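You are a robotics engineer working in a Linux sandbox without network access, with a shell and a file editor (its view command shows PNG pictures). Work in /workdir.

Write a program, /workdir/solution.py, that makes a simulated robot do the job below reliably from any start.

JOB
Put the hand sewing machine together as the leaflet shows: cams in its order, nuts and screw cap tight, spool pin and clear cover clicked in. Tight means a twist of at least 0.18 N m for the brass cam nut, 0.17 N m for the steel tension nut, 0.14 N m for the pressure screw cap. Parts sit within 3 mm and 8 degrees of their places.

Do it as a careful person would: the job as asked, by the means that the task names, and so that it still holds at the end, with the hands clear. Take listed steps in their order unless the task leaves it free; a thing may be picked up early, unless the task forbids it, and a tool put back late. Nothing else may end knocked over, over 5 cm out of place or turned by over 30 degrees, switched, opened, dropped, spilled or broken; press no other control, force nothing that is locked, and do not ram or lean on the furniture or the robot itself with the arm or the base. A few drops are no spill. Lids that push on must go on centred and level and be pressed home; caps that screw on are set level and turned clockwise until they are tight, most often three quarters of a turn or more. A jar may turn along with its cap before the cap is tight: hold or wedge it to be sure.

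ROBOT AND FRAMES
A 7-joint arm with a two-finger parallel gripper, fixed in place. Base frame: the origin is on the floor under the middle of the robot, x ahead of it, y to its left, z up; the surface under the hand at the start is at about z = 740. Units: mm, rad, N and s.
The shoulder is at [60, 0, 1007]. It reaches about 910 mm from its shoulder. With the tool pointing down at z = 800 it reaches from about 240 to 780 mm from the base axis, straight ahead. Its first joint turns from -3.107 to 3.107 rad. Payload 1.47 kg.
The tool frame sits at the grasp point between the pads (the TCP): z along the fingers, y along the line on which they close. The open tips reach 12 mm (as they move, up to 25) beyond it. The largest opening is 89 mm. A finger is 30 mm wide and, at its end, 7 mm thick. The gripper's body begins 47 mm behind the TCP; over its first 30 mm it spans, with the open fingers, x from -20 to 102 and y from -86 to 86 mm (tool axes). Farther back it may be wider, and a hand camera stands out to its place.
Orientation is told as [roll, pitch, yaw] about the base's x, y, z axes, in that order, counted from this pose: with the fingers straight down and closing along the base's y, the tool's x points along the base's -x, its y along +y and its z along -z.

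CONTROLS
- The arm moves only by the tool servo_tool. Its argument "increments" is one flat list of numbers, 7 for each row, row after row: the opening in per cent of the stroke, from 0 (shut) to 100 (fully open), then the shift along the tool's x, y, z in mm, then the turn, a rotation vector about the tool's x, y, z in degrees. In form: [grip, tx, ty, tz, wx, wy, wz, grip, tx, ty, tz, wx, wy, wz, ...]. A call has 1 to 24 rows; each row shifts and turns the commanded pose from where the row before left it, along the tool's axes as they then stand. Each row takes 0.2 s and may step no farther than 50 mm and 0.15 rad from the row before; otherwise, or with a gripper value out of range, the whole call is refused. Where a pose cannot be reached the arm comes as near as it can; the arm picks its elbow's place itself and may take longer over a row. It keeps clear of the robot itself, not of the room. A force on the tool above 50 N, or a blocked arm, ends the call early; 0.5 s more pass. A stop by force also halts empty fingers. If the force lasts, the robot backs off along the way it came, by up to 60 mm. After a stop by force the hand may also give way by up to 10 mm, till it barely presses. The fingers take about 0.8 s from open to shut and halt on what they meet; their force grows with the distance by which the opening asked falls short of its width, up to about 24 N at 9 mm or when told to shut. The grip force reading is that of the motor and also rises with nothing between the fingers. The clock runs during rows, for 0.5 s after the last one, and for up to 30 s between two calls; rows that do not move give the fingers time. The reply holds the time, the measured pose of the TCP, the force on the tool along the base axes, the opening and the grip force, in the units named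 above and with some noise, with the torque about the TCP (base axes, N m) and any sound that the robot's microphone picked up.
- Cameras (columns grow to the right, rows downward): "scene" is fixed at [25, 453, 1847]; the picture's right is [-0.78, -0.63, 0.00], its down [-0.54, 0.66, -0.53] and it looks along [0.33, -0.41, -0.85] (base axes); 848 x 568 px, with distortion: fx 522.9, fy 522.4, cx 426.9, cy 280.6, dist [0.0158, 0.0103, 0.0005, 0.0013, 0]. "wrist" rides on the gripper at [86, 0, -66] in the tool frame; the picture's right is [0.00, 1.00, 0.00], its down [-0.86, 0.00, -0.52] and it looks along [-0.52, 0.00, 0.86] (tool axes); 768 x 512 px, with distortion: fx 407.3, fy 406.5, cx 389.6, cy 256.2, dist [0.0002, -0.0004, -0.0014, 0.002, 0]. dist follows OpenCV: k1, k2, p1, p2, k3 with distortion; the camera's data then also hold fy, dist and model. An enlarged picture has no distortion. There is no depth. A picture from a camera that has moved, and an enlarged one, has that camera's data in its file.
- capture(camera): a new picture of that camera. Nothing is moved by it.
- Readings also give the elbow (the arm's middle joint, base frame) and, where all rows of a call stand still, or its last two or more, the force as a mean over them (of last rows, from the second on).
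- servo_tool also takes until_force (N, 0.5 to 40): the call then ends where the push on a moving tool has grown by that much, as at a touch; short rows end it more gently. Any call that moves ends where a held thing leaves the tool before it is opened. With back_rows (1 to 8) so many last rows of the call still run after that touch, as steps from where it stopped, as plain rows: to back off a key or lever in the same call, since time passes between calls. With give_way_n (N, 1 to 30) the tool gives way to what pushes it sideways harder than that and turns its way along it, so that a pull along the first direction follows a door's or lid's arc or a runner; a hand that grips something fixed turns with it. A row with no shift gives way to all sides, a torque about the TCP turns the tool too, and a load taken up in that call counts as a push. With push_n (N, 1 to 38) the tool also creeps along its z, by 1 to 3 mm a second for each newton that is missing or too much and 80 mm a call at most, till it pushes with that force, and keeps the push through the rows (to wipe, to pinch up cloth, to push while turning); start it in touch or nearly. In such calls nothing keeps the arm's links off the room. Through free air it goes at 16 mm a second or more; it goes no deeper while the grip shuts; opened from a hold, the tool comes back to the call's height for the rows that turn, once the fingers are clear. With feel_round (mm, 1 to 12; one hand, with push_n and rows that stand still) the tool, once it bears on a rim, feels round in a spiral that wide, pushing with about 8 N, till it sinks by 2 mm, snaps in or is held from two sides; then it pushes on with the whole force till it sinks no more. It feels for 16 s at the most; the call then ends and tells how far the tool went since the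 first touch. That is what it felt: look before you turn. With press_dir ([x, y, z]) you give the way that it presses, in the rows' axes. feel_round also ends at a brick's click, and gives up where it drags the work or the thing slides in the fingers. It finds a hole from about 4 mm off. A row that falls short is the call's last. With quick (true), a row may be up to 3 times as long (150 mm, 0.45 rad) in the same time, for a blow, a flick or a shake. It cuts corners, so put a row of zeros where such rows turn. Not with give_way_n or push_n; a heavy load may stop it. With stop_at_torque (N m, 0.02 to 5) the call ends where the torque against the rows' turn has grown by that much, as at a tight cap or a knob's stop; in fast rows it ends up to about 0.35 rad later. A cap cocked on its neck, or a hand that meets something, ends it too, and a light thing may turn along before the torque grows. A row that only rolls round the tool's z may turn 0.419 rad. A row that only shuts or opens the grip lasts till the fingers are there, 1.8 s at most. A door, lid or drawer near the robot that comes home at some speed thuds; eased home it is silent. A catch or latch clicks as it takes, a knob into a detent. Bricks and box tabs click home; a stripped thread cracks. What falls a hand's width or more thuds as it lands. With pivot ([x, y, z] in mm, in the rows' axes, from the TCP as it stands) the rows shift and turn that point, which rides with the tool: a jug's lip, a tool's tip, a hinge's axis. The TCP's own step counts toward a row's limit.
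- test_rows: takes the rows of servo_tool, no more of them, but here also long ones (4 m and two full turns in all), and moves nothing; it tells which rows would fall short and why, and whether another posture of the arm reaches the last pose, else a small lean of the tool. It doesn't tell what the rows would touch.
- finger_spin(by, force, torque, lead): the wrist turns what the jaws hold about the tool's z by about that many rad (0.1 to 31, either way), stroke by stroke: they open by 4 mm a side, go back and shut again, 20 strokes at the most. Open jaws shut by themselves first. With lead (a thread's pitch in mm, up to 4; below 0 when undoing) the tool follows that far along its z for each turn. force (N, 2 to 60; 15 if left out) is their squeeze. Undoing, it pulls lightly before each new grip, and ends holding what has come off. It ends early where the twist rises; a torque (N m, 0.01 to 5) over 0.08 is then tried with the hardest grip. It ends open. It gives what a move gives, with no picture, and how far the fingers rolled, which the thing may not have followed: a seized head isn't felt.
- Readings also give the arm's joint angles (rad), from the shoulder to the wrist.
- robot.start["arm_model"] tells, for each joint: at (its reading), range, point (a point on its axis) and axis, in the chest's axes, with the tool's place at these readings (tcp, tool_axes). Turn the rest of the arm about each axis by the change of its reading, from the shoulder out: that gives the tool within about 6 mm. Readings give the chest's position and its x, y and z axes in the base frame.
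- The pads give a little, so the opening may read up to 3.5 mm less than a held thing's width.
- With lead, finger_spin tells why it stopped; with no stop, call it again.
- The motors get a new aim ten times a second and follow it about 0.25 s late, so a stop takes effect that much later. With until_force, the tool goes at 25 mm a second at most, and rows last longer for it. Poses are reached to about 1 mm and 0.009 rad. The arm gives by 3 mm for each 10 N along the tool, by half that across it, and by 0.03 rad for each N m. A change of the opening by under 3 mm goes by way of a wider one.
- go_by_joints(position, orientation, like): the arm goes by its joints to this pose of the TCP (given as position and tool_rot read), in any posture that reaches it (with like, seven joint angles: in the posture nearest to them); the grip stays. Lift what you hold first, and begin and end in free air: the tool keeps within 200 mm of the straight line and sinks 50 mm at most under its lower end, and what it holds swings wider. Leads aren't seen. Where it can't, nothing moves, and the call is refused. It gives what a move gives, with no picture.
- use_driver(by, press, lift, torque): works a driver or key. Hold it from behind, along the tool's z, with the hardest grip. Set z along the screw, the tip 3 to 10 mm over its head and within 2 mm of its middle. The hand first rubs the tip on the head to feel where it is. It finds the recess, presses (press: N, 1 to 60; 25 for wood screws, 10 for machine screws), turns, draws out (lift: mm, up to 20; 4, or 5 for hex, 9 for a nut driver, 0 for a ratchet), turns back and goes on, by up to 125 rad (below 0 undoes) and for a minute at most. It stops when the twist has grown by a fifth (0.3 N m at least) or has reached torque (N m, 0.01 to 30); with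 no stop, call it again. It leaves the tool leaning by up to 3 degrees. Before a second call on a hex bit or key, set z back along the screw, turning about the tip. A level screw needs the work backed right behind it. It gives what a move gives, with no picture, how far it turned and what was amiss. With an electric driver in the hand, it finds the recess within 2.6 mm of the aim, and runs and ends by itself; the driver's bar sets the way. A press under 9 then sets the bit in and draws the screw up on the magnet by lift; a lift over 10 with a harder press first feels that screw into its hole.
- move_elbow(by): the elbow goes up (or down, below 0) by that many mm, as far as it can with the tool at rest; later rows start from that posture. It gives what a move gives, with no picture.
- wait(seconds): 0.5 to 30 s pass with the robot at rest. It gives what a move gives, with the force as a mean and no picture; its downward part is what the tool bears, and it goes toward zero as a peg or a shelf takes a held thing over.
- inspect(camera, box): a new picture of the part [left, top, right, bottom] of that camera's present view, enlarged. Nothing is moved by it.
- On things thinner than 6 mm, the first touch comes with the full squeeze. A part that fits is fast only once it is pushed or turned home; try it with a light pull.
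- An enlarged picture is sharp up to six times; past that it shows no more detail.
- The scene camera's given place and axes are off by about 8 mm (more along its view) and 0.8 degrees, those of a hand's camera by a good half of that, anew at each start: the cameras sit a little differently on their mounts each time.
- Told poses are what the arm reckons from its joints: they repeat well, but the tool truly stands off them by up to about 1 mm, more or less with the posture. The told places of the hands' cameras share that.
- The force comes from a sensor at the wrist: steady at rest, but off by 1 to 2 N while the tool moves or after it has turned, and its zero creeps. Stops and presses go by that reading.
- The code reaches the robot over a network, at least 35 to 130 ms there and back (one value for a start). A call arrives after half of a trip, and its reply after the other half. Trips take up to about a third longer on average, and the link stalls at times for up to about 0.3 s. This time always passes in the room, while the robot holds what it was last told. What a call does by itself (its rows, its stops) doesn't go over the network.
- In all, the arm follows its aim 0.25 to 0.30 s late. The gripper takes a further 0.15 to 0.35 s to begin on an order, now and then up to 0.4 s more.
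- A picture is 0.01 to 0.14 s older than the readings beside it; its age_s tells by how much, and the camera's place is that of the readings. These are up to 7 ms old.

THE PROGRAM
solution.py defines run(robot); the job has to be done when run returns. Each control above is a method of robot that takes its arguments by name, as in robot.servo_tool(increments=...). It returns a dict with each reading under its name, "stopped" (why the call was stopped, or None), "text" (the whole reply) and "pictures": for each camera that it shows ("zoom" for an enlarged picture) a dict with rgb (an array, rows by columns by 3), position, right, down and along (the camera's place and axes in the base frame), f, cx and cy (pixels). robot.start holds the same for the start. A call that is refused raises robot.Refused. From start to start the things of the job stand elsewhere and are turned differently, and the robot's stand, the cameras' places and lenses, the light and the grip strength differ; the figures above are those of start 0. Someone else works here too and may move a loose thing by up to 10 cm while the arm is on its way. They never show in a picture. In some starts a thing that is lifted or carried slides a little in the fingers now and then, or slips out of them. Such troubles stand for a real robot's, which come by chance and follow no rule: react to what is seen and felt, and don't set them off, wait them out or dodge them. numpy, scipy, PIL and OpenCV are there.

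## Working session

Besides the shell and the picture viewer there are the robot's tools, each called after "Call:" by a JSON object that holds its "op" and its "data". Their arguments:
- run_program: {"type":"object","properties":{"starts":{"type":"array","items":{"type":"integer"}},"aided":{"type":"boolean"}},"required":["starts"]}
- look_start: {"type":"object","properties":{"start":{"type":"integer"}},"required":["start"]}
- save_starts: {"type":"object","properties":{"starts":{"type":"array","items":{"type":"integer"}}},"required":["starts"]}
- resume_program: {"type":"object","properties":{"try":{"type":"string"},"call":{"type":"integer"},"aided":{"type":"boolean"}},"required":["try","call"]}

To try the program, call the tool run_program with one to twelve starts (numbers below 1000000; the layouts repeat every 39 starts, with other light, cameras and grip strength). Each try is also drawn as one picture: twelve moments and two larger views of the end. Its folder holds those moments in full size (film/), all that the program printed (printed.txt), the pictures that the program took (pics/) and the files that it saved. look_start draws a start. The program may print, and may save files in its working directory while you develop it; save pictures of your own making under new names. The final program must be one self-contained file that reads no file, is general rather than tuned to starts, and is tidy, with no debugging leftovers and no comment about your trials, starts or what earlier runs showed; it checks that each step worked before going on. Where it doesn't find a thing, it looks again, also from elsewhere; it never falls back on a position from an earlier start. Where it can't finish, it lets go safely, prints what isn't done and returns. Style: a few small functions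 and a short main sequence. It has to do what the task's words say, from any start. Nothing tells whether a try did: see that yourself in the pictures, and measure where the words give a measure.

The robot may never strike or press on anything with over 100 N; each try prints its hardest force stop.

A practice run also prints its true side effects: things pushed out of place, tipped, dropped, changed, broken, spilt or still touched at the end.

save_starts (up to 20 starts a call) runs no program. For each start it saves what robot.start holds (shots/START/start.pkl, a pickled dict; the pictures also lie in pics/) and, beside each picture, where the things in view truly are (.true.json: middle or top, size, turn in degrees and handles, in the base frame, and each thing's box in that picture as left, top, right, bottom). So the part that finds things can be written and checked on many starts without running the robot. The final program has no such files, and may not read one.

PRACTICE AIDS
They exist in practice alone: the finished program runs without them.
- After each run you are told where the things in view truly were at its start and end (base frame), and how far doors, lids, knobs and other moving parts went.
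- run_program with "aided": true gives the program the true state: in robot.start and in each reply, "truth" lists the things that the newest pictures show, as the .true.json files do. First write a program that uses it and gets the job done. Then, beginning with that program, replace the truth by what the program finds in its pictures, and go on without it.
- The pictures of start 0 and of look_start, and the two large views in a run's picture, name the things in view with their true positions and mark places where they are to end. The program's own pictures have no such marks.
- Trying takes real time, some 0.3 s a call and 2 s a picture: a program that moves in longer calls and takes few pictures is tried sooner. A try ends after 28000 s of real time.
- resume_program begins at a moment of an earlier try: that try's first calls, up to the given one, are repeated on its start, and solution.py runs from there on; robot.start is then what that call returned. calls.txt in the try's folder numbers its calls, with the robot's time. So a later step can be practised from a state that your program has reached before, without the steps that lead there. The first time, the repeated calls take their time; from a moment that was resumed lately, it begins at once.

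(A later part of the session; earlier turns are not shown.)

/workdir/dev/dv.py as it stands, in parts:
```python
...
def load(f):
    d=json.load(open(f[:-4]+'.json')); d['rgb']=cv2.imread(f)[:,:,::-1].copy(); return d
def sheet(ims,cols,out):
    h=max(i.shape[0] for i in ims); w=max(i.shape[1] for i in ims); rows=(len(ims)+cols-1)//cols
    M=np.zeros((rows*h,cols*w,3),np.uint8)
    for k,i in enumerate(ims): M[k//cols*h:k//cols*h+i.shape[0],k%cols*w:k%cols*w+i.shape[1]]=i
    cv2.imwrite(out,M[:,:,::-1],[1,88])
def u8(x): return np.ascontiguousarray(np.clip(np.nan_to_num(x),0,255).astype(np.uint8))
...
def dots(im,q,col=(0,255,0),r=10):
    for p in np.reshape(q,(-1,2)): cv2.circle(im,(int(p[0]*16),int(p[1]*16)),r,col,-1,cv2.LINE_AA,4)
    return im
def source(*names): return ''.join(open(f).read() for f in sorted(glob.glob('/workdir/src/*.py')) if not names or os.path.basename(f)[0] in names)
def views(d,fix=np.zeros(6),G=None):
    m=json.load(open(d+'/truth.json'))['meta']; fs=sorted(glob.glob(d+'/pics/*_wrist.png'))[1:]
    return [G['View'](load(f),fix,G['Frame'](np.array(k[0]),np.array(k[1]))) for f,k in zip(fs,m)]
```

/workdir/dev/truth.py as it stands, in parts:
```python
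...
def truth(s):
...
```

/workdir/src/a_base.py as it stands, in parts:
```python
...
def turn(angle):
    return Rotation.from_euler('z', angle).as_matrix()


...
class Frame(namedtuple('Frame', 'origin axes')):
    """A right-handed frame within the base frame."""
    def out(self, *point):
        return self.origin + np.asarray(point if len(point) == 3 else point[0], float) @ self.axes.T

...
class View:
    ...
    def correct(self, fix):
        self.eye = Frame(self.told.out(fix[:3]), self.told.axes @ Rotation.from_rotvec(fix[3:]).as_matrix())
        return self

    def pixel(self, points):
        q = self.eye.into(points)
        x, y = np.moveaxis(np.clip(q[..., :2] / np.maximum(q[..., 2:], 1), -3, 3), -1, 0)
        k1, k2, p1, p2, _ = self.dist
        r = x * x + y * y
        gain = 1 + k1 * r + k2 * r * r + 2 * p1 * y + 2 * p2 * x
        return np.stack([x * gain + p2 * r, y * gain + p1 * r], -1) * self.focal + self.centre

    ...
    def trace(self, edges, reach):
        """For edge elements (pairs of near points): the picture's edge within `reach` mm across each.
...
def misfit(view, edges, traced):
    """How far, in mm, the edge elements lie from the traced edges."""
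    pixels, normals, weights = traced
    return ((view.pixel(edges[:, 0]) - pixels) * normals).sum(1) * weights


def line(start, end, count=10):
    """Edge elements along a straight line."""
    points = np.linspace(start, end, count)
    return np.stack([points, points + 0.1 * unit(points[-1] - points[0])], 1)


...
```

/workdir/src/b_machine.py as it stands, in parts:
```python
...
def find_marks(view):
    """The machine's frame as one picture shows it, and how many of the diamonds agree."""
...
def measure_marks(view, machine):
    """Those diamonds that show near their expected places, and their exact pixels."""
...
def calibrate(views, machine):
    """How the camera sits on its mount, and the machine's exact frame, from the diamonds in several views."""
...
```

View /workdir/v/a.jpg

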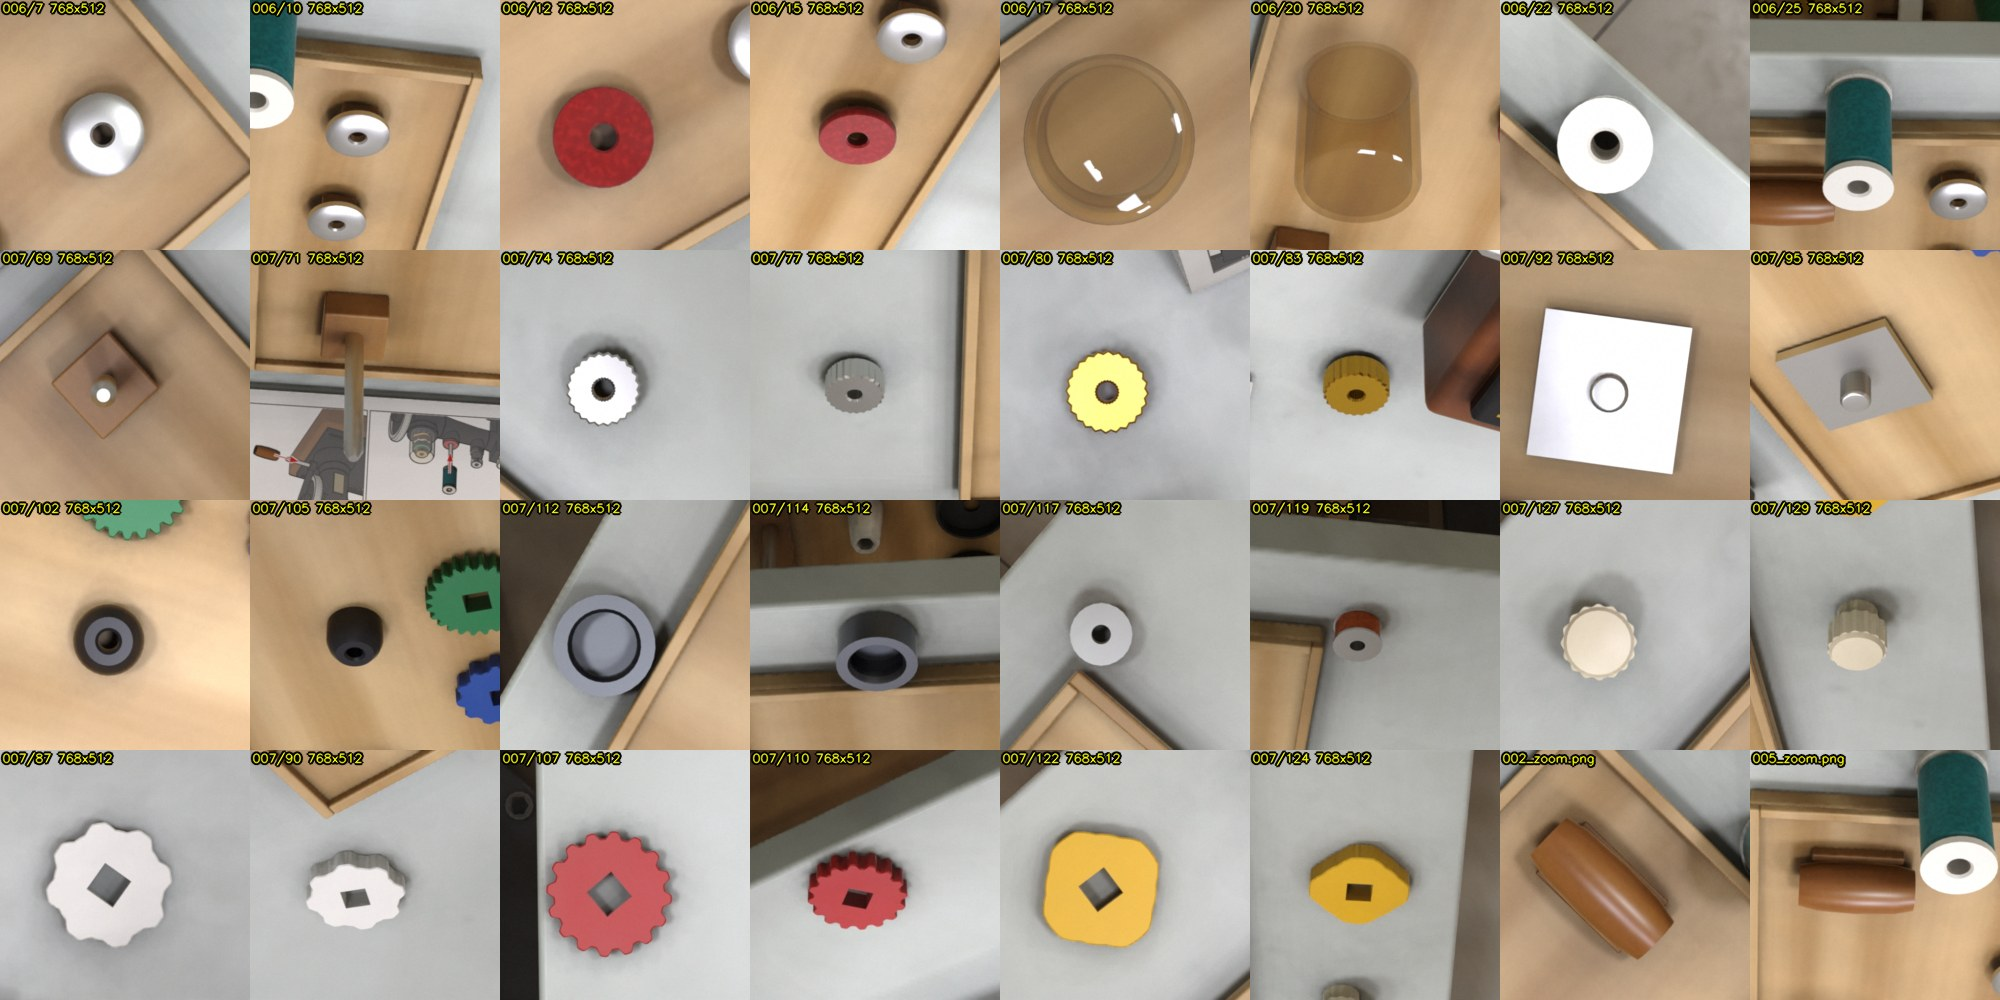

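```bash
cd /workdir; cat > dev/t9.py <<'E'
from dv import *
exec(source('a','b'))
def fingers(x):
    return np.concatenate([np.concatenate([line([14.3+x[0]*.67,s*47.5,11+x[0]*.74],[14.3+x[0]*.67,s*50,11+x[0]*.74],6),line([8,s*(44.4+x[1]),10.5+x[3]],[-8,s*(44.4+x[1]),10.5+x[3]]),line([14.5,s*(51.4+x[2]),7],[14.5,s*(51.4+x[2]+x[4]),-5])]) for s in(-1,1)])
S=[]
for d in sorted(glob.glob('runs/015_start*'))+sorted(glob.glob('runs/014_start*')):
    V=views(d,G=globals()); fix,M,n,e=calibrate(V[:8],find_marks(V[1])[0]); S.append((d,fix,M))
    print(d[-7:],fix[:3],(fix[3:]*1000).round(1),M.origin,round(np.degrees(M.yaw),2),n)
pickle.dump([(d,f,tuple(M)) for d,f,M in S],open('dev/cal0.pkl','wb'))
ims=[]
for d,fix,M in S[:3]:
    v=views(d,fix,G=globals())[5]
    im=cv2.resize(u8(np.sqrt(v.rgb/255)*255),None,fx=4,fy=4,interpolation=cv2.INTER_CUBIC); dots(im,(v.pixel(v.tool.out(fingers([.3,0,1.2,0,0])[:,0]))+.5)*4-.5,r=24)
    ims+= [im[4*310:4*460,4*110:4*270],im[4*310:4*460,4*510:4*670]]
sheet([ims[i] for i in (0,2,4,1,3,5)],3,'v/a.jpg')
E
python dev/t9.py
```

```text
start13 [-0.63  0.32  3.02] [4.8 3.2 8.2] [484.76  83.14 739.81] -89.83 [48, 48, 48, 37, 24, 22, 19, 48]
start16 [ 0.02  0.66 -2.86] [-9.3 -5.4 -3. ] [391.48 437.24 740.  ] -45.01 [24, 48, 48, 25, 24, 21, 19, 48]
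start21 [-1.52 -2.39  0.99] [-3.7  0.9 -8.4] [484.39 -13.13 744.05] -90.01 [48, 48, 48, 25, 24, 18, 19, 48]
start22 [1.13 2.65 1.64] [ 6.5  5.5 -0.1] [485.7   83.62 740.15] -89.91 [48, 48, 48, 33, 24, 20, 18, 48]
start27 [0.29 2.21 3.97] [ 4.8  2.3 -2.9] [435.28 -14.69 740.44] -89.98 [48, 48, 48, 30, 24, 17, 19, 48]
start33 [-1.   -3.23  7.64] [ 7.  -0.3  5.8] [435.7   32.17 740.  ] -90.01 [48, 48, 48, 35, 24, 19, 19, 48]
start35 [ 0.35 -5.44  5.32] [ 1.5 -7.3  3.3] [485.51  32.58 739.95] -89.98 [36, 48, 48, 27, 24, 19, 19, 48]
start37 [ 1.79 -0.83 -3.98] [0.5 2.4 2.4] [355.36 401.47 740.09] -45.04 [37, 48, 48, 28, 24, 19, 19, 48]
_start0 [ 4.16 -3.14 -0.69] [1.7 6.1 0.2] [485.69 -66.24 739.83] -89.97 [48, 48, 48, 26, 24, 24, 20, 48]
_start1 [ 1.7   2.6  -3.83] [-4.9 -2.9 -6.3] [426.34 401.76 741.61] -45.06 [24, 48, 48, 22, 24, 18, 17, 48]
start10 [-1.64 -5.83 -2.47] [-1.1 -1.1  4.6] [357.16 473.48 739.96] -45.07 [24, 48, 48, 28, 24, 22, 21, 48]
start11 [ 2.47 -1.99 -2.4 ] [-7.3  9.4 -0.2] [436.3  134.2  740.31] -90.0 [45, 48, 48, 13, 25, 22, 20, 48]
_start2 [-1.14 -2.48  7.27] [-4.5 -9.5  4.3] [389.94 366.8  739.98] -44.98 [40, 48, 48, 25, 24, 19, 18, 48]
_start3 [-0.99  2.65 -9.92] [ -7.7 -12.8  -1.3] [427.28 402.54 741.38] -45.02 [25, 47, 48, 22, 24, 21, 16, 48]
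_start4 [-3.12  3.37  1.57] [-1.8 11.8 -1. ] [535.84 134.56 740.91] -90.03 [27, 46, 48, 29, 24, 24, 20, 48]
_start5 [1.59 0.16 7.32] [-4.2  3.2 -0.6] [484.23  80.94 739.96] -89.93 [48, 48, 48, 35, 24, 21, 19, 48]
_start6 [-4.48  0.16  2.09] [1.  5.8 0.6] [319.85 438.16 743.02] -44.96 [40, 48, 48, 31, 24, 22, 21, 48]
_start7 [ 0.62 -0.47 -0.99] [-4.4 -0.5  6.3] [433.83 -65.56 739.88] -89.95 [48, 48, 48, 24, 24, 22, 19, 48]
_start8 [-5.24 -6.36 -1.36] [-9.6 -8.   6.1] [390.31 366.42 740.04] -44.87 [24, 48, 48, 25, 24, 22, 19, 48]
_start9 [ 5.06 -0.95 -2.73] [-11.2   3.7  -0.7] [486.51 -65.1  741.8 ] -90.02 [46, 47, 48, 24, 24, 22, 20, 48]
```

View /workdir/v/a.jpg

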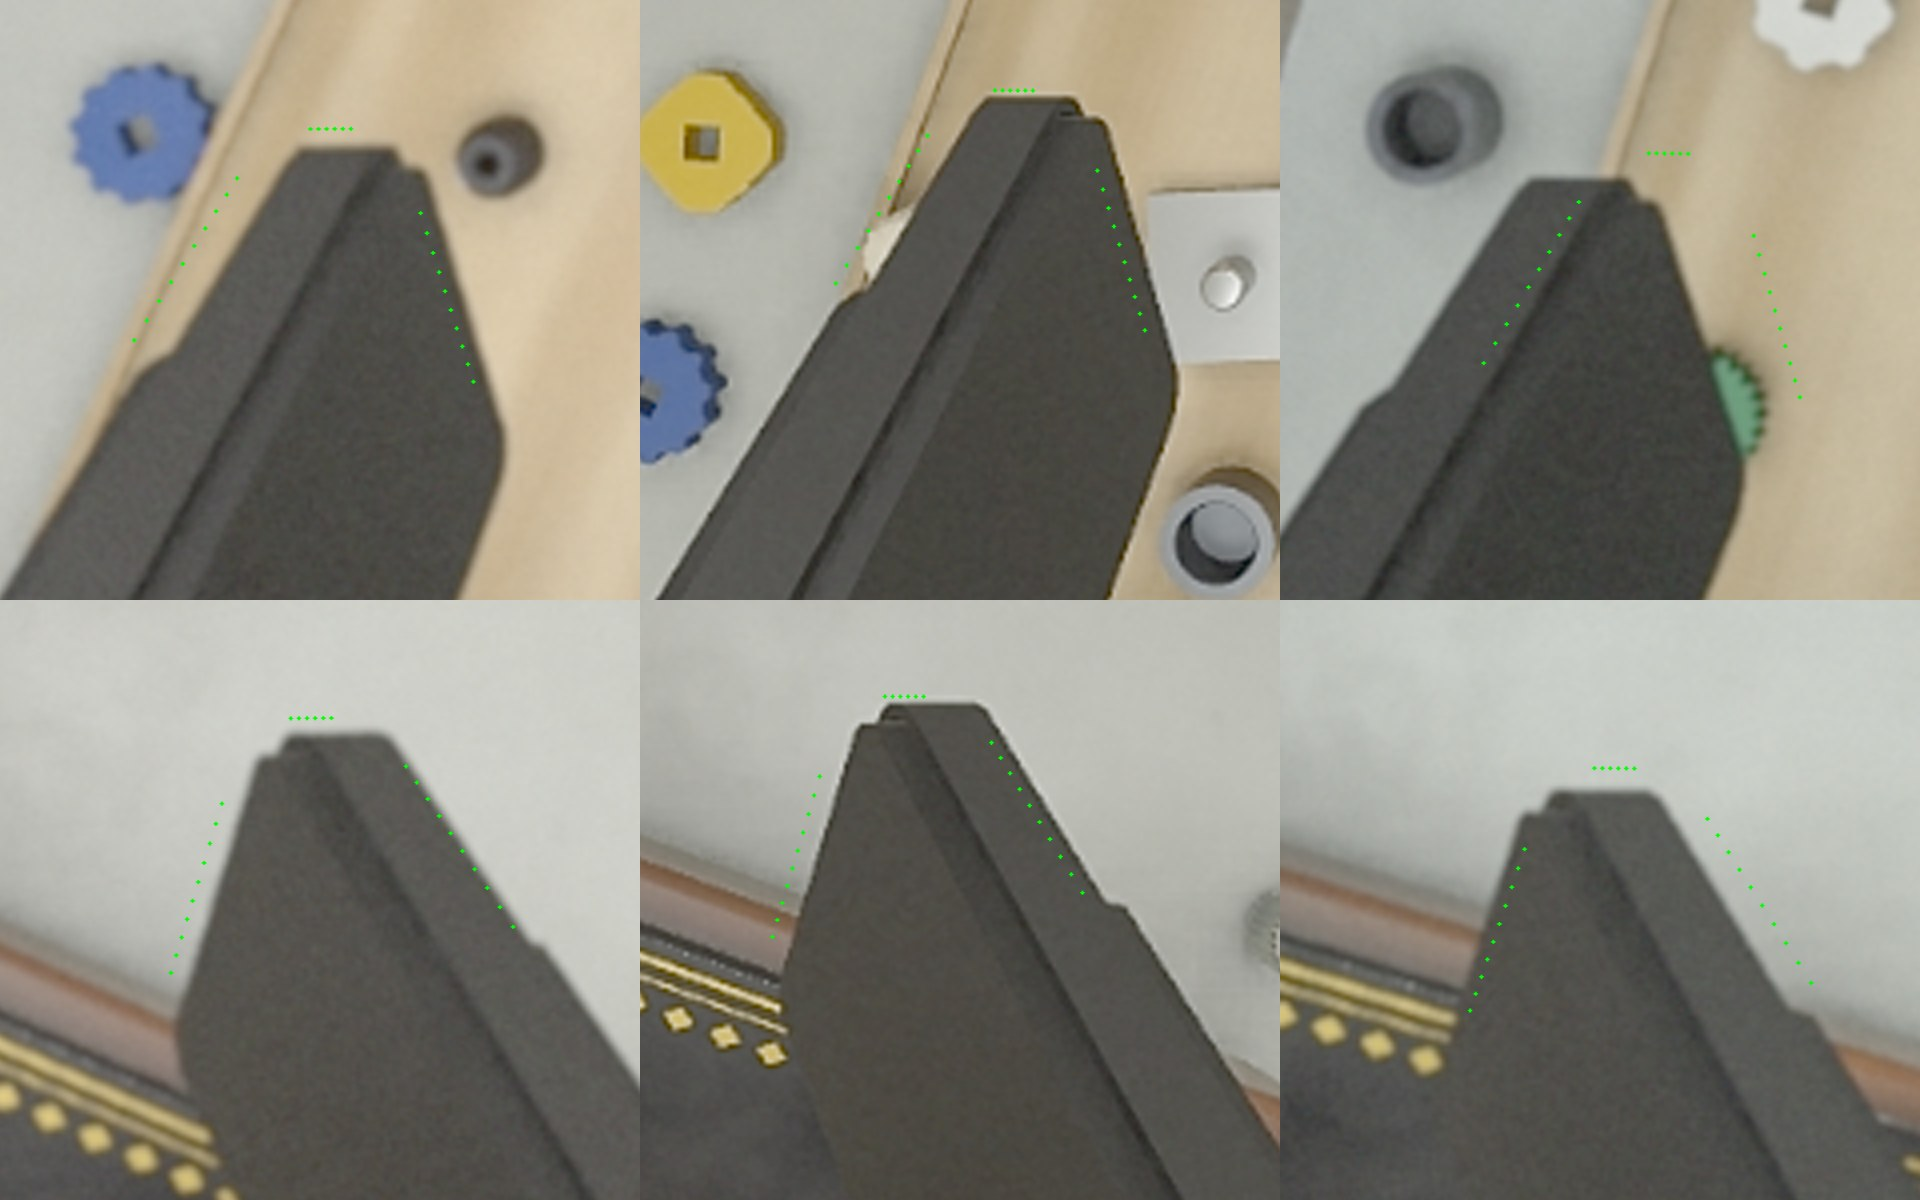

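```bash
cd /workdir; cat > dev/t10.py <<'E'
from dv import *
exec(source('a','b'))
def fingers(x):
    return np.concatenate([np.concatenate([line([14.3+x[0]*.67,s*47.5,11+x[0]*.74],[14.3+x[0]*.67,s*50,11+x[0]*.74],6),line([8,s*(44.4+x[1]),10.5+x[3]],[-8,s*(44.4+x[1]+x[5]),10.5+x[3]]),line([14.5,s*(51.4+x[2]),7],[14.5,s*(51.4+x[2]+x[4]),-5])]) for s in(-1,1)])
C=pickle.load(open('dev/cal0.pkl','rb'))
g=np.array([.3,0,1.2,0,0,0]); out=[]
for d,fix,M in C[:8]:
    M=Frame(*M); V=views(d,fix,G=globals())[:8]
    seen=[measure_marks(v,M) for v in V]
    F=fingers(g); f=fix.copy()
    for reach in (5,3,1.5,.7):
        T=[v.correct(f).trace(v.tool.out(F),reach) for v in V]
        s=least_squares(lambda f:np.concatenate([misfit(v.correct(f),v.tool.out(F),t) for v,t in zip(V,T)]+[f[:3]/4*.3,f[3:]/.006*.3]),f,loss='cauchy',f_scale=reach/5,x_scale=[1]*3+[.003]*3); f=s.x
    print(d[-7:],'fingers only',f[:3],f[3:]*1000,np.median(np.abs(s.fun)).round(3))
    for mode in ('none','shift','turn','both'):
        def res(x):
            Mx=Frame(x[6:9],turn(x[9])); e=[]; o=x[10:].reshape(-1,6)
            for v,(m,p),t,oo in zip(V,seen,T,o):
                v.correct(x[:6]); P=Mx.out(m)
                if mode in('shift','both'): P=P-oo[:3]
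                if mode in('turn','both'): P=P-np.cross(oo[3:]/1000,P-v.tool.origin)
                e.append((v.pixel(P)-p).ravel()/.1)
            return np.concatenate(e+[misfit(v,v.tool.out(F),t)/.15 for v,t in zip(V,T)]+[x[10:]/np.tile([.6]*3+[2]*3,8),[(x[8]-740)*2]])
        s=least_squares(res,np.r_[f,M.origin[:2],740,M.yaw,np.zeros(48)],loss='soft_l1',f_scale=2,x_scale='jac',max_nfev=30); n=sum(2*len(m) for m,p in seen)
        print('   ',mode,s.x[:3],(s.x[3:6]*1000).round(1),s.x[6:9],'px',(np.median(np.abs(s.fun[:n]))*.1).round(3),'fing',(np.median(np.abs(s.fun[n:-49]))*.15).round(3),round(s.cost),s.x[10:].reshape(-1,6).std(0))
    print(s.x[10:].reshape(-1,6).T.round(1))
E
python dev/t10.py
```

```text
start13 fingers only [ 0.06 -1.2   2.56] [  0.14 -11.92  10.96] 0.188
    none [-2.07 -0.89  2.57] [2.2 6.3 8.4] [484.77  83.16 740.6 ] px 0.159 fing 0.238 2027 [0. 0. 0. 0. 0. 0.]
    shift [-1.92 -0.81  2.35] [4.  3.5 7.5] [485.08  84.24 740.39] px 0.037 fing 0.195 931 [0.57 0.58 0.29 0.   0.   0.  ]
    turn [-1.86 -0.92  2.41] [2.7 2.9 7.3] [484.77  84.42 740.57] px 0.045 fing 0.19 979 [0.   0.   0.   1.34 1.79 0.27]
    both [-0.92 -1.02  2.41] [ 1.9 -4.   9.4] [484.55  84.05 740.39] px 0.034 fing 0.19 946 [0.52 0.57 0.39 2.64 4.41 1.29]
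[[-0.1 -0.4  0.3  0.7  0.4  0.2 -0.1 -1.1]
 [ 0.  -0.1 -0.6 -0.5 -0.6 -0.3 -0.5  1.2]
 [-0.1 -0.1 -0.  -0.2  0.9 -0.4 -0.3 -0.1]
 [-7.7 -7.   0.4 -2.9 -3.1 -6.9 -6.7 -4.4]
 [-0.2 -0.4 -8.1 -6.1 -3.1 -3.2  0.   7.5]
 [ 0.  -0.6  0.4  0.7  3.9  0.3  0.2 -0.1]]
start16 fingers only [-1.22  1.07 -3.3 ] [-1.45 -6.11 -4.63] 0.193
    none [-1.51  0.25 -3.03] [-10.2  -2.3  -3.4] [391.47 437.29 740.4 ] px 0.123 fing 0.215 1668 [0. 0. 0. 0. 0. 0.]
    shift [-1.24  0.07 -3.1 ] [-11.4  -5.6  -4. ] [390.33 437.7  740.25] px 0.03 fing 0.2 876 [0.52 0.57 0.27 0.   0.   0.  ]
    turn [-1.31  0.14 -3.13] [-10.6  -5.   -4.1] [390.2  437.87 740.22] px 0.034 fing 0.202 893 [0.   0.   0.   1.26 1.39 0.13]
    both [-1.31  0.11 -3.12] [-11.   -5.1  -4.2] [390.25 437.86 740.22] px 0.028 fing 0.2 864 [0.36 0.42 0.2  0.23 0.57 0.15]
[[ 0.2  0.2 -0.2  0.1  0.3  0.2 -0.  -0.9]
 [-0.3 -0.3  0.9  0.2 -0.2  0.3 -0.  -0.5]
 [ 0.4 -0.1 -0.3 -0.2 -0.1 -0.2  0.   0.1]
 [ 0.2 -0.   0.6  0.5  0.4  0.6  0.7  0.3]
 [ 0.   1.4  0.6  0.6  0.3  1.5  1.   1.6]
 [ 0.1  0.   0.1  0.1  0.2 -0.   0.4 -0.1]]
start21 fingers only [ 3.81 -2.7   4.85] [ -1.34 -16.16  -2.44] 0.181
    none [ 2.39 -3.03  4.65] [-5.1 -7.  -6.8] [484.34 -13.18 740.14] px 0.315 fing 0.226 3386 [0. 0. 0. 0. 0. 0.]
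    shift [ 1.92 -3.12  4.93] [-5.8 -2.3 -7.1] [484.35 -14.86 739.97] px 0.056 fing 0.184 902 [0.91 0.68 0.67 0.   0.   0.  ]
    turn [ 1.85 -2.98  4.87] [-4.3 -1.6 -7. ] [484.94 -15.68 740.26] px 0.04 fing 0.18 819 [0.   0.   0.   1.74 2.99 0.75]
    both [ 1.96 -3.07  4.91] [-5.2 -2.4 -6.7] [484.57 -15.61 740.15] px 0.029 fing 0.182 748 [0.26 0.32 0.36 1.22 1.86 0.66]
[[ 0.1 -0.2 -0.4 -0.1 -0.   0.   0.1  0.5]
 [-0.1  0.2 -0.3  0.5 -0.   0.4 -0.3 -0.3]
 [ 0.1 -0.1 -0.5  0.2  0.7 -0.2 -0.5  0.1]
 [-1.7 -2.1 -4.7 -2.6 -2.1 -2.1 -0.9 -4.4]
 [-0.2  0.2  3.3 -0.5 -0.7 -0.3 -0.6 -4.1]
 [-0.7  0.8 -0.4  0.1 -1.4  0.2 -0.   0.5]]
start22 fingers only [1.03 2.   1.79] [ 1.58  0.22 -3.13] 0.172
    none [0.43 2.5  1.42] [ 6.2  6.9 -0.5] [485.71  83.65 740.6 ] px 0.085 fing 0.221 1406 [0. 0. 0. 0. 0. 0.]
    shift [0.7  2.36 1.42] [ 5.5  3.9 -0.7] [485.27  84.45 740.29] px 0.035 fing 0.227 934 [0.61 0.33 0.16 0.   0.   0.  ]
    turn [0.59 2.4  1.4 ] [ 5.9  4.9 -0.8] [485.44  84.25 740.37] px 0.035 fing 0.225 946 [0.   0.   0.   0.68 1.16 0.53]
    both [0.67 2.37 1.41] [ 5.6  4.2 -0.6] [485.26  84.27 740.33] px 0.031 fing 0.228 916 [0.65 0.31 0.13 0.22 0.77 0.38]
[[ 0.7 -0.   0.5  0.3  0.1 -0.3 -0.3 -1.5]
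 [-0.4 -0.3  0.5  0.2 -0.2  0.1 -0.3  0.3]
 [ 0.1  0.1 -0.2 -0.2  0.  -0.1 -0.2 -0.1]
 [-0.3  0.2 -0.4 -0.4 -0.4 -0.3 -0.5 -0.6]
 [ 1.2  1.  -0.2 -0.1 -0.6 -0.9  0.8 -0.8]
 [ 0.2  0.6  0.3  0.1 -0.6  0.4  0.5  0.5]]
start27 fingers only [1.66 1.65 4.74] [ 1.32 -0.15 -2.79] 0.127
    none [1.55 2.01 4.44] [ 4.4 -0.3 -2.9] [435.28 -14.73 739.72] px 0.105 fing 0.145 1403 [0. 0. 0. 0. 0. 0.]
    shift [1.37 1.99 4.62] [ 4.2  1.9 -3.1] [435.37 -15.52 739.7 ] px 0.038 fing 0.137 792 [0.5  0.34 0.17 0.   0.   0.  ]
    turn [1.5  1.95 4.63] [ 3.7  0.8 -2.9] [435.12 -15.7  739.75] px 0.04 fing 0.138 809 [0.   0.   0.   0.75 0.81 0.27]
    both [1.53 1.96 4.63] [ 3.9  0.7 -2.8] [435.16 -15.58 739.72] px 0.033 fing 0.138 780 [0.3  0.35 0.19 0.75 0.37 0.27]
[[-0.   0.  -0.3 -0.3 -0.1  0.1 -0.   0.7]
 [-0.   0.3 -0.7  0.2  0.1  0.5 -0.2 -0.3]
 [ 0.  -0.1  0.1 -0.2  0.4  0.3  0.  -0.1]
 [-1.3 -2.2  0.3 -1.4 -0.3 -1.3 -0.5 -1.5]
 [-0.3  0.4  0.6 -0.1 -0.2 -0.1  0.1  0.8]
 [-0.4 -0.2 -0.4 -0.2  0.4 -0.4 -0.6  0. ]]
start33 fingers only [-3.21 -2.34  7.05] [15.09  2.26 -0.02] 0.199
    none [-3.01 -3.05  7.49] [7.3 3.8 5.2] [435.7   32.22 740.36] px 0.145 fing 0.268 1897 [0. 0. 0. 0. 0. 0.]
    shift [-2.76 -3.09  7.35] [7.5 0.2 4.4] [435.51  33.29 740.05] px 0.035 fing 0.241 900 [0.73 0.32 0.14 0.   0.   0.  ]
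    turn [-2.81 -3.06  7.34] [7.8 0.7 4.2] [435.53  33.45 740.02] px 0.034 fing 0.238 908 [0.   0.   0.   0.93 1.85 0.2 ]
    both [-2.78 -3.05  7.34] [7.9 0.4 4.4] [435.51  33.44 739.97] px 0.03 fing 0.241 882 [0.56 0.36 0.13 0.62 0.55 0.33]
[[-0.  -0.1  1.   0.1 -0.   0.2 -0.1 -1.2]
 [-0.4 -0.2  0.2 -0.  -0.5 -0.1  0.7  0.4]
 [-0.   0.  -0.1  0.   0.3 -0.1  0.  -0.1]
 [ 0.3  0.4  0.7  0.6  0.9  0.6 -0.9  1.4]
 [ 0.9  0.7 -0.1 -0.1 -0.3  0.2  0.5  1.4]
 [ 0.1 -0.4 -0.   0.2  0.2 -0.2  0.6 -0.4]]
start35 fingers only [-1.05 -4.78  4.87] [ 7.64 -7.19  1.28] 0.152
    none [-1.27 -5.32  5.31] [ 1.8 -3.9  3. ] [485.52  32.62 740.27] px 0.126 fing 0.21 1489 [0. 0. 0. 0. 0. 0.]
    shift [-1.06 -5.31  5.19] [ 2.1 -7.1  2. ] [485.29  33.64 739.98] px 0.036 fing 0.175 732 [0.64 0.32 0.13 0.   0.   0.  ]
    turn [-1.08 -5.29  5.19] [ 2.3 -6.9  1.9] [485.18  33.75 739.95] px 0.039 fing 0.178 747 [0.   0.   0.   0.88 1.74 0.19]
    both [-1.09 -5.25  5.16] [ 2.8 -7.   1.9] [485.36  33.8  739.93] px 0.031 fing 0.178 717 [0.41 0.39 0.1  0.43 0.79 0.24]
[[ 0.6 -0.3  0.6 -0.  -0.   0.1 -0.1 -0.8]
 [-0.3 -0.1  0.5 -0.1 -0.5 -0.3  0.2  0.7]
 [-0.   0.1 -0.1  0.   0.1  0.1 -0.1  0. ]
 [ 0.2  0.7 -0.4  0.   0.2  1.   0.5  0.8]
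 [ 1.4  0.7 -0.9  0.2 -0.   0.9  0.3  1.9]
 [-0.2  0.2  0.4  0.4  0.2 -0.1  0.3 -0.2]]
start37 fingers only [ 0.69 -0.76 -3.64] [-0.02  1.11  1.11] 0.214
    none [ 0.28 -0.56 -3.66] [1.1 5.4 1.8] [355.36 401.52 739.81] px 0.114 fing 0.241 1738 [0. 0. 0. 0. 0. 0.]
    shift [ 0.38 -0.63 -3.63] [0.8 3.4 0.7] [354.83 401.93 739.79] px 0.039 fing 0.225 1004 [0.4  0.33 0.19 0.   0.   0.  ]
    turn [ 0.4  -0.56 -3.66] [1.6 3.2 0.6] [354.86 402.18 739.71] px 0.039 fing 0.224 1009 [0.   0.   0.   0.86 1.35 0.29]
    both [ 0.46 -0.61 -3.64] [1.  2.7 0.6] [354.7  402.15 739.84] px 0.035 fing 0.223 986 [0.44 0.41 0.14 0.59 0.6  0.42]
[[ 0.5  0.   0.2 -0.1  0.4 -0.3  0.  -1. ]
 [-0.2 -0.1  0.7  0.3 -0.1  0.3 -0.1 -0.8]
 [-0.1  0.1  0.2 -0.   0.2 -0.2 -0.1  0.1]
 [ 0.1  0.3  1.  -0.6  0.5 -0.3  0.1  1.2]
 [ 1.2 -0.1 -0.4 -0.1 -1.1 -0.2  0.   0.1]
 [ 0.5 -0.6 -0.1 -0.2  0.8 -0.3 -0.3 -0.3]]
```

```bash
cd /workdir; cat > dev/t11.py <<'E'
from dv import *
exec(source('a','b'))
def fingers(x):
    return np.concatenate([np.concatenate([line([14.3+x[0]*.67,s*47.7,11+x[0]*.74],[14.3+x[0]*.67,s*50.2,11+x[0]*.74],6),line([9,s*(44.4+x[1]),10.5],[-8,s*(44.4+x[3]),10.5]),line([14.5,s*(51.4+x[2]),7],[14.5,s*(51.4+x[4]),-5])]) for s in(-1,1)])
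C=pickle.load(open('dev/cal0.pkl','rb'))
g=np.array([.3,0,1.2,0,1.2]); D=[]
for d,fix,M in C[:8]:
    M=Frame(*M); V=views(d,fix,G=globals())[:8]; D.append([V,[measure_marks(v,M) for v in V],np.r_[fix,M.origin[:2],740,M.yaw,np.zeros(24)]])
for it,reach in enumerate((4,2,1,.7,.7,.7)):
    TT=[]
    for k,(V,seen,x) in enumerate(D):
        F=fingers(g); T=[v.correct(x[:6]).trace(v.tool.out(F),reach) for v in V]; TT.append(T)
        def res(x):
            Mx=Frame(x[6:9],turn(x[9])); e=[(v.correct(x[:6]).pixel(Mx.out(m)-o)-p).ravel()/.25 for v,(m,p),o in zip(V,seen,x[10:].reshape(-1,3))]
            return np.concatenate(e+[misfit(v,v.tool.out(F),t)/.3 for v,t in zip(V,T)]+[x[10:]/.5,[(x[8]-740)*2]])
        s=least_squares(res,x,loss='soft_l1',f_scale=1,x_scale='jac',max_nfev=15); D[k][2]=s.x; res(s.x)
        if it==5: print(s.x[:3],(s.x[3:6]*1000).round(1),s.x[6:9],s.x[10:].reshape(-1,3)[[1,2,7]].ravel())
    s=least_squares(lambda g:np.concatenate([misfit(v,v.tool.out(fingers(g)),t) for (V,_,_),T in zip(D,TT) for v,t in zip(V,T)]),g,loss='cauchy',f_scale=.15); g=s.x
    print(g,np.median(np.abs(s.fun)))
print(np.median(s.fun.reshape(8,8,-1),axis=(0,1)).reshape(2,-1))
print(np.median(s.fun.reshape(8,8,-1),axis=1)[:,[3,8,14,18,24,29,34,40,44,50]])
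E
python dev/t11.py
```

```text
[ 0.16 -0.    1.16 -0.01  1.24] 0.2887552383748532
[0.13 0.01 1.14 0.03 1.22] 0.24438803996041408
[0.1  0.03 1.11 0.04 1.23] 0.23052544329939134
[0.09 0.05 1.11 0.06 1.23] 0.19680116040943163
[0.06 0.06 1.1  0.07 1.25] 0.19483337613216123
[-1.92 -0.65  2.24] [3.7 3.7 7.6] [484.86  84.21 740.54] [-0.33  0.09 -0.07  0.85  0.17 -0.18 -1.1   1.15 -0.07]
[-1.26  0.32 -3.28] [-10.6  -5.3  -4.3] [390.43 437.76 740.36] [ 0.02 -0.35 -0.07 -0.2   1.11 -0.3  -1.21 -0.54  0.28]
[ 1.94 -2.95  4.85] [-5.5 -2.3 -6.6] [484.24 -14.88 740.08] [-0.29  0.24 -0.25 -1.85 -0.88 -0.09  1.66 -1.28 -0.38]
[0.65 2.57 1.31] [ 5.8  4.5 -0.9] [485.28  84.3  740.41] [-0.23 -0.02  0.06  0.46  0.53 -0.13 -1.12  0.07 -0.08]
[1.43 2.16 4.47] [ 4.3  1.5 -2.5] [435.21 -15.46 739.82] [ 0.   -0.03 -0.1  -0.7  -0.31  0.01  0.76 -0.63 -0.25]
[-2.8  -2.94  7.26] [7.6 0.6 4.2] [435.45  33.17 740.15] [-0.14 -0.28  0.08  0.95  0.37 -0.15 -1.52  0.4   0.11]
[-1.08 -5.25  5.16] [ 1.9 -6.9  1.9] [485.2   33.56 740.04] [-0.29 -0.09  0.17  0.82  0.47 -0.09 -1.42  0.41  0.07]
[ 0.38 -0.43 -3.77] [1.1 3.5 0.8] [354.85 401.88 739.88] [ 0.14 -0.03  0.04  0.2   0.77  0.01 -0.61 -0.43  0.17]
[0.04 0.08 1.1  0.08 1.25] 0.19340161365828668
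[[ 0.01 -0.   -0.   -0.02 -0.   -0.01  0.    0.01  0.    0.02  0.01  0.02  0.01  0.02  0.02  0.02  0.    0.    0.   -0.02  0.    0.    0.01  0.    0.   -0.01]
 [-0.    0.    0.    0.    0.    0.02 -0.    0.    0.03  0.    0.01  0.    0.03  0.01  0.    0.    0.    0.    0.    0.   -0.03 -0.01 -0.01 -0.02 -0.01  0.07]]
[[-0.01  0.1   0.08 -0.07  0.01  0.01  0.11  0.17  0.04  0.01]
 [-0.02  0.01 -0.02 -0.06  0.01 -0.02  0.06 -0.03  0.09 -0.06]
 [-0.   -0.01  0.07  0.04 -0.02  0.12  0.06  0.06 -0.09 -0.12]
 [-0.19 -0.   -0.   -0.01  0.03  0.16  0.07  0.09  0.04 -0.04]
 [-0.04 -0.05  0.02  0.    0.01  0.1   0.09 -0.01 -0.02 -0.17]
 [-0.11  0.05  0.03  0.    0.   -0.01  0.04  0.01 -0.04  0.06]
 [-0.1   0.03  0.06  0.02  0.05  0.   -0.04  0.   -0.03 -0.04]
 [-0.14 -0.01  0.02  0.01  0.08  0.04  0.04  0.03  0.   -0.03]]
```

```bash
cd /workdir; cat > dev/t12.py <<'E'
from dv import *
exec(source('a','b'))
F=np.concatenate([np.concatenate([line([14.3,s*47.7,11],[14.3,s*50.2,11],6),line([9,s*44.45,10.5],[-8,s*44.45,10.5]),line([14.5,s*52.5,7],[14.5,s*52.65,-5])]) for s in(-1,1)])
C=pickle.load(open('dev/cal0.pkl','rb'))
st=pickle.load(open('shots/0/start.pkl','rb')); am=st['arm_model']; print(am if len(str(am))<1500 else list(am))
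def axes_at(q):
    J=am['joints']; R=np.eye(3); t=np.zeros(3); out=[]
    for j,a in zip(J,q):
        p=R@np.array(j['point'])+t; w=R@np.array(j['axis']); out.append((p+[0,0,1006.9],w))
        Q=Rotation.from_rotvec(w*(a-j['at'])).as_matrix(); R=Q@R; t=Q@(t-p)+p
    return out
for d,fix,M in C[:8]:
    M=Frame(*M); V=views(d,fix,G=globals())[:8]; meta=json.load(open(d+'/truth.json'))['meta']
    seen=[measure_marks(v,M) for v in V]; f=fix.copy(); AX=[axes_at(m[2]) for m in meta]
    for reach in (5,3,1.5,.7):
        T=[v.correct(f).trace(v.tool.out(F),reach) for v in V]
        f=least_squares(lambda f:np.concatenate([misfit(v.correct(f),v.tool.out(F),t) for v,t in zip(V,T)]+[f[:3]/4*.3,f[3:]/.006*.3]),f,loss='cauchy',f_scale=reach/5,x_scale=[1]*3+[.003]*3).x
    print(d[-7:])
    for mode in ('tool','joints','tool+joints','tool+shift'):
        def res(x):
            Mx=Frame(x[6:9],turn(x[9])); e=[]
            for v,(m,p),ax,o in zip(V,seen,AX,x[20:].reshape(-1,3)):
                v.correct(x[:6]); P=Mx.out(m)
                if 'shift' in mode: P=P-o
                if 'tool' in mode: P=P-v.tool.axes@x[10:13]
                if 'joints' in mode: P=P-sum(np.cross(w*a/1000,P-c) for (c,w),a in zip(ax,x[13:20]))
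                e.append((v.pixel(P)-p).ravel()/.15)
            return np.concatenate(e+[misfit(v,v.tool.out(F),t)/.3 for v,t in zip(V,T)]+[x[10:13]/1,x[13:20]/2,x[20:]/.3,[(x[8]-740)*2]])
        s=least_squares(res,np.r_[f,M.origin[:2],740,M.yaw,np.zeros(34)],loss='soft_l1',f_scale=2,x_scale='jac',max_nfev=30); n=sum(2*len(m) for m,p in seen)
        print('   %-12s'%mode,s.x[:3],(s.x[3:6]*1000).round(1),s.x[6:9],'px',(np.sqrt(np.mean(s.fun[:n]**2))*.15).round(3),round(s.cost),s.x[10:13],s.x[13:20].round(1),s.x[20:].reshape(-1,3).std(0))
E
python dev/t12.py
```

```text
{'at': [-0.43424, -0.16738, -0.32132, 1.67011, -0.05271, 1.63066, 2.38639], 'range': [[-3.05433, 3.05433], [-2.02458, 2.05949], [-3.05433, 3.05433], [-0.05236, 3.15905], [-3.05433, 3.05433], [-1.65806, 3.10669], [-3.05433, 3.05433]], 'point': [[60.0, 0.0, 0.0], [60.0, 0.0, 0.0], [15.7, 20.5, 288.9], [53.3, -15.2, 297.2], [296.2, -249.2, 394.9], [296.2, -249.2, 394.9], [351.6, -301.2, 297.9]], 'axis': [[0.0, 0.0, 1.0], [0.4208, 0.9072, 0.0], [-0.1512, 0.0701, 0.986], [0.6818, 0.7297, 0.0526], [0.7272, -0.6838, 0.0596], [0.685, 0.7285, 0.0], [-0.0001, 0.0001, -1.0]], 'slides': [False, False, False, False, False, False, False], 'tcp': [351.6, -301.2, 148.1], 'tool_axes': [[-1.0, -0.0006, 0.0001], [-0.0006, 1.0, 0.0001], [-0.0001, 0.0001, -1.0]]}Traceback (most recent call last):
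  File "/workdir/dev/t12.py", line 14, in <module>
    seen=[measure_marks(v,M) for v in V]; f=fix.copy(); AX=[axes_at(m[2]) for m in meta]
                                                            ~~~~~~~^^^^^^
  File "/workdir/dev/t12.py", line 7, in axes_at
    J=am['joints']; R=np.eye(3); t=np.zeros(3); out=[]
      ~~^^^^^^^^^^
KeyError: 'joints'
```

```bash
cd /workdir; sed -i "s/J=am\['joints'\];/J=[dict(point=p,axis=a,at=t) for p,a,t in zip(am['point'],am['axis'],am['at'])];/; s/; print(am if.*//" dev/t12.py; python dev/t12.py
```

```text
start13
   tool         [-1.85 -0.54  2.21] [4.6 3.3 8.2] [484.75  83.14 739.78] px 0.194 470 [-1.11  1.22  0.33] [0. 0. 0. 0. 0. 0. 0.] [0. 0. 0.]
   joints       [-2.03 -0.56  2.41] [3.4 5.9 8.6] [484.66  84.08 739.88] px 0.231 672 [ 0. -0. -0.] [ 0.8  3.8 -0.3 -2.2  1.3  0.5 -0.7] [0. 0. 0.]
   tool+joints  [-1.96 -0.55  2.22] [4.5 4.  7.8] [484.86  83.06 739.81] px 0.185 447 [-0.93  1.13  0.25] [ 0.   1.3 -0.6 -1.   0.2  0.3  0.8] [0. 0. 0.]
   tool+shift   [-1.87 -0.58  2.23] [4.2 3.4 8.1] [484.69  83.25 739.97] px 0.153 355 [-0.87  1.09  0.21] [-0. -0.  0. -0. -0. -0. -0.] [0.2  0.07 0.16]
start16
   tool         [-1.18  0.49 -3.34] [-9.4 -5.4 -3.1] [391.47 437.24 740.  ] px 0.152 493 [-0.36  1.22  0.34] [0. 0. 0. 0. 0. 0. 0.] [0. 0. 0.]
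   joints       [-1.36  0.5  -3.12] [-10.   -3.3  -3.9] [389.41 438.05 738.68] px 0.184 600 [-0.  0. -0.] [-0.7  2.5  3.2  0.6  1.4 -0.6 -0.9] [0. 0. 0.]
   tool+joints  [-1.24  0.48 -3.32] [-9.5 -5.4 -4.5] [390.27 437.45 739.02] px 0.129 417 [-0.43  1.26  0.42] [-0.4  0.6  2.2  1.2  0.1 -0.3  0.9] [0. 0. 0.]
   tool+shift   [-1.14  0.3  -3.26] [-11.2  -5.9  -3.5] [391.35 437.29 740.02] px 0.095 351 [0.2  1.29 0.61] [ 0. -0.  0. -0. -0. -0. -0.] [0.16 0.14 0.17]
start21
   tool         [ 1.61 -2.63  4.67] [-2.4  0.4 -7.2] [484.38 -13.16 741.15] px 0.301 923 [-0.25 -2.73 -1.3 ] [0. 0. 0. 0. 0. 0. 0.] [0. 0. 0.]
   joints       [ 2.26 -2.92  4.67] [-5.  -6.1 -7.2] [484.38 -15.23 740.17] px 0.225 676 [-0.  0.  0.] [ 0.4  0.4 -0.3  0.4 -4.2 -0.5  1.7] [0. 0. 0.]
   tool+joints  [ 2.03 -2.76  4.74] [-3.8 -2.9 -6.6] [484.45 -14.65 740.34] px 0.121 385 [-0.03 -1.71 -0.4 ] [-0.3  2.6  0.3 -1.8 -2.9  0.8 -0.2] [0. 0. 0.]
   tool+shift   [ 1.82 -2.92  4.81] [-5.5 -1.5 -7.5] [484.25 -13.41 740.24] px 0.095 341 [ 0.24 -1.9   0.03] [ 0. -0. -0.  0. -0. -0. -0.] [0.33 0.39 0.49]
start22
   tool         [0.6  2.68 1.23] [ 6.7  5.1 -0.2] [485.69  83.63 740.26] px 0.135 462 [-0.22  0.72  0.21] [0. 0. 0. 0. 0. 0. 0.] [0. 0. 0.]
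   joints       [0.67 2.74 1.37] [6.8 5.9 1.3] [486.24  83.25 741.08] px 0.145 504 [ 0. -0. -0.] [-0.1  0.5 -0.4 -2.1 -0.7  1.1 -1.6] [0. 0. 0.]
   tool+joints  [0.75 2.54 1.28] [5.3 4.2 0.6] [486.43  82.7  740.62] px 0.095 358 [0.01 1.11 0.77] [ 0.  -0.9 -0.7 -0.6 -1.7  0.  -0. ] [0. 0. 0.]
   tool+shift   [0.75 2.57 1.28] [5.6 4.  0.1] [485.67  83.59 740.17] px 0.079 326 [0.1  1.13 0.43] [-0.  0.  0.  0.  0. -0.  0.] [0.13 0.16 0.11]
start27
   tool         [1.32 2.26 4.43] [ 4.7  2.3 -2.9] [435.28 -14.69 740.47] px 0.153 384 [ 0.31 -1.02 -0.38] [0. 0. 0. 0. 0. 0. 0.] [0. 0. 0.]
   joints       [1.33 2.16 4.38] [ 4.3  0.7 -4.1] [435.35 -15.   740.13] px 0.178 496 [ 0. -0.  0.] [ 0.3 -1.7  0.4  1.1 -1.  -0.6  1.9] [0. 0. 0.]
   tool+joints  [1.33 2.22 4.45] [ 4.4  2.2 -2.7] [435.49 -14.69 740.5 ] px 0.135 335 [ 0.23 -1.08 -0.12] [-0.  -1.   0.8  0.1 -0.3 -0.2 -0.2] [0. 0. 0.]
   tool+shift   [1.35 2.2  4.45] [ 4.1  2.  -2.9] [435.27 -14.8  740.03] px 0.12 304 [ 0.36 -0.9  -0.01] [ 0.  0. -0. -0. -0. -0. -0.] [0.09 0.16 0.14]
start33
   tool         [-2.65 -2.96  7.26] [ 7.  -0.1  5.7] [435.71  32.17 739.97] px 0.162 474 [0.   1.57 0.48] [0. 0. 0. 0. 0. 0. 0.] [0. 0. 0.]
   joints       [-2.93 -2.77  7.31] [8.4 3.3 5.3] [435.81  33.23 740.32] px 0.204 647 [0. 0. 0.] [ 0.5  2.4  0.7 -2.7  1.3  1.2 -0.8] [0. 0. 0.]
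   tool+joints  [-2.87 -2.96  7.27] [7.  1.2 4.4] [435.97  32.38 739.92] px 0.149 425 [0.12 1.39 0.54] [ 0.1  1.1 -0.  -1.   0.3  0.   1.4] [0. 0. 0.]
   tool+shift   [-2.7  -2.9   7.24] [7.6 0.1 5.1] [435.71  32.26 739.91] px 0.121 333 [-0.08  1.34  0.28] [-0.  0. -0.  0. -0.  0.  0.] [0.16 0.14 0.1 ]
start35
   tool         [-0.99 -5.24  5.2 ] [ 1.5 -7.3  3.3] [485.51  32.58 739.91] px 0.11 328 [0.1  1.35 0.24] [0. 0. 0. 0. 0. 0. 0.] [0. 0. 0.]
   joints       [-1.28 -5.06  5.21] [ 2.7 -3.7  2.9] [485.8   32.83 740.2 ] px 0.178 521 [-0. -0.  0.] [ 0.   1.4 -0.7 -1.8  0.8  0.7  0.1] [0. 0. 0.]
   tool+joints  [-1.24 -5.16  5.16] [ 2.5 -5.9  1.6] [485.48  32.59 739.86] px 0.099 300 [-0.04  1.27 -0.01] [ 0.2  1.1 -0.7 -0.9  0.3  0.5  2. ] [0. 0. 0.]
   tool+shift   [-1.01 -5.2   5.18] [ 2.  -7.4  2.7] [485.47  32.71 739.91] px 0.073 254 [-0.05  1.22  0.08] [ 0.  0.  0. -0.  0. -0. -0.] [0.15 0.08 0.08]
start37
   tool         [ 0.66 -0.51 -3.72] [-0.1  2.   2.8] [355.37 401.47 740.43] px 0.163 500 [ 0.75  1.31 -0.09] [0. 0. 0. 0. 0. 0. 0.] [0. 0. 0.]
   joints       [ 0.31 -0.24 -3.98] [2.1 5.3 1.5] [355.33 401.86 739.77] px 0.196 633 [-0. -0. -0.] [-0.2  3.3 -0.3 -3.3  0.7  1.5  0.3] [0. 0. 0.]
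   tool+joints  [ 0.36 -0.46 -3.74] [0.4 3.8 0.7] [356.1  401.35 740.95] px 0.149 453 [ 0.73  1.3  -0.34] [-0.2  1.3 -1.  -2.4 -0.3  1.2  2.9] [0. 0. 0.]
   tool+shift   [ 0.47 -0.41 -3.76] [0.9 3.1 1.6] [355.32 401.58 739.93] px 0.128 391 [0.21 0.78 0.07] [-0. -0.  0. -0. -0. -0.  0.] [0.2  0.12 0.12]
```

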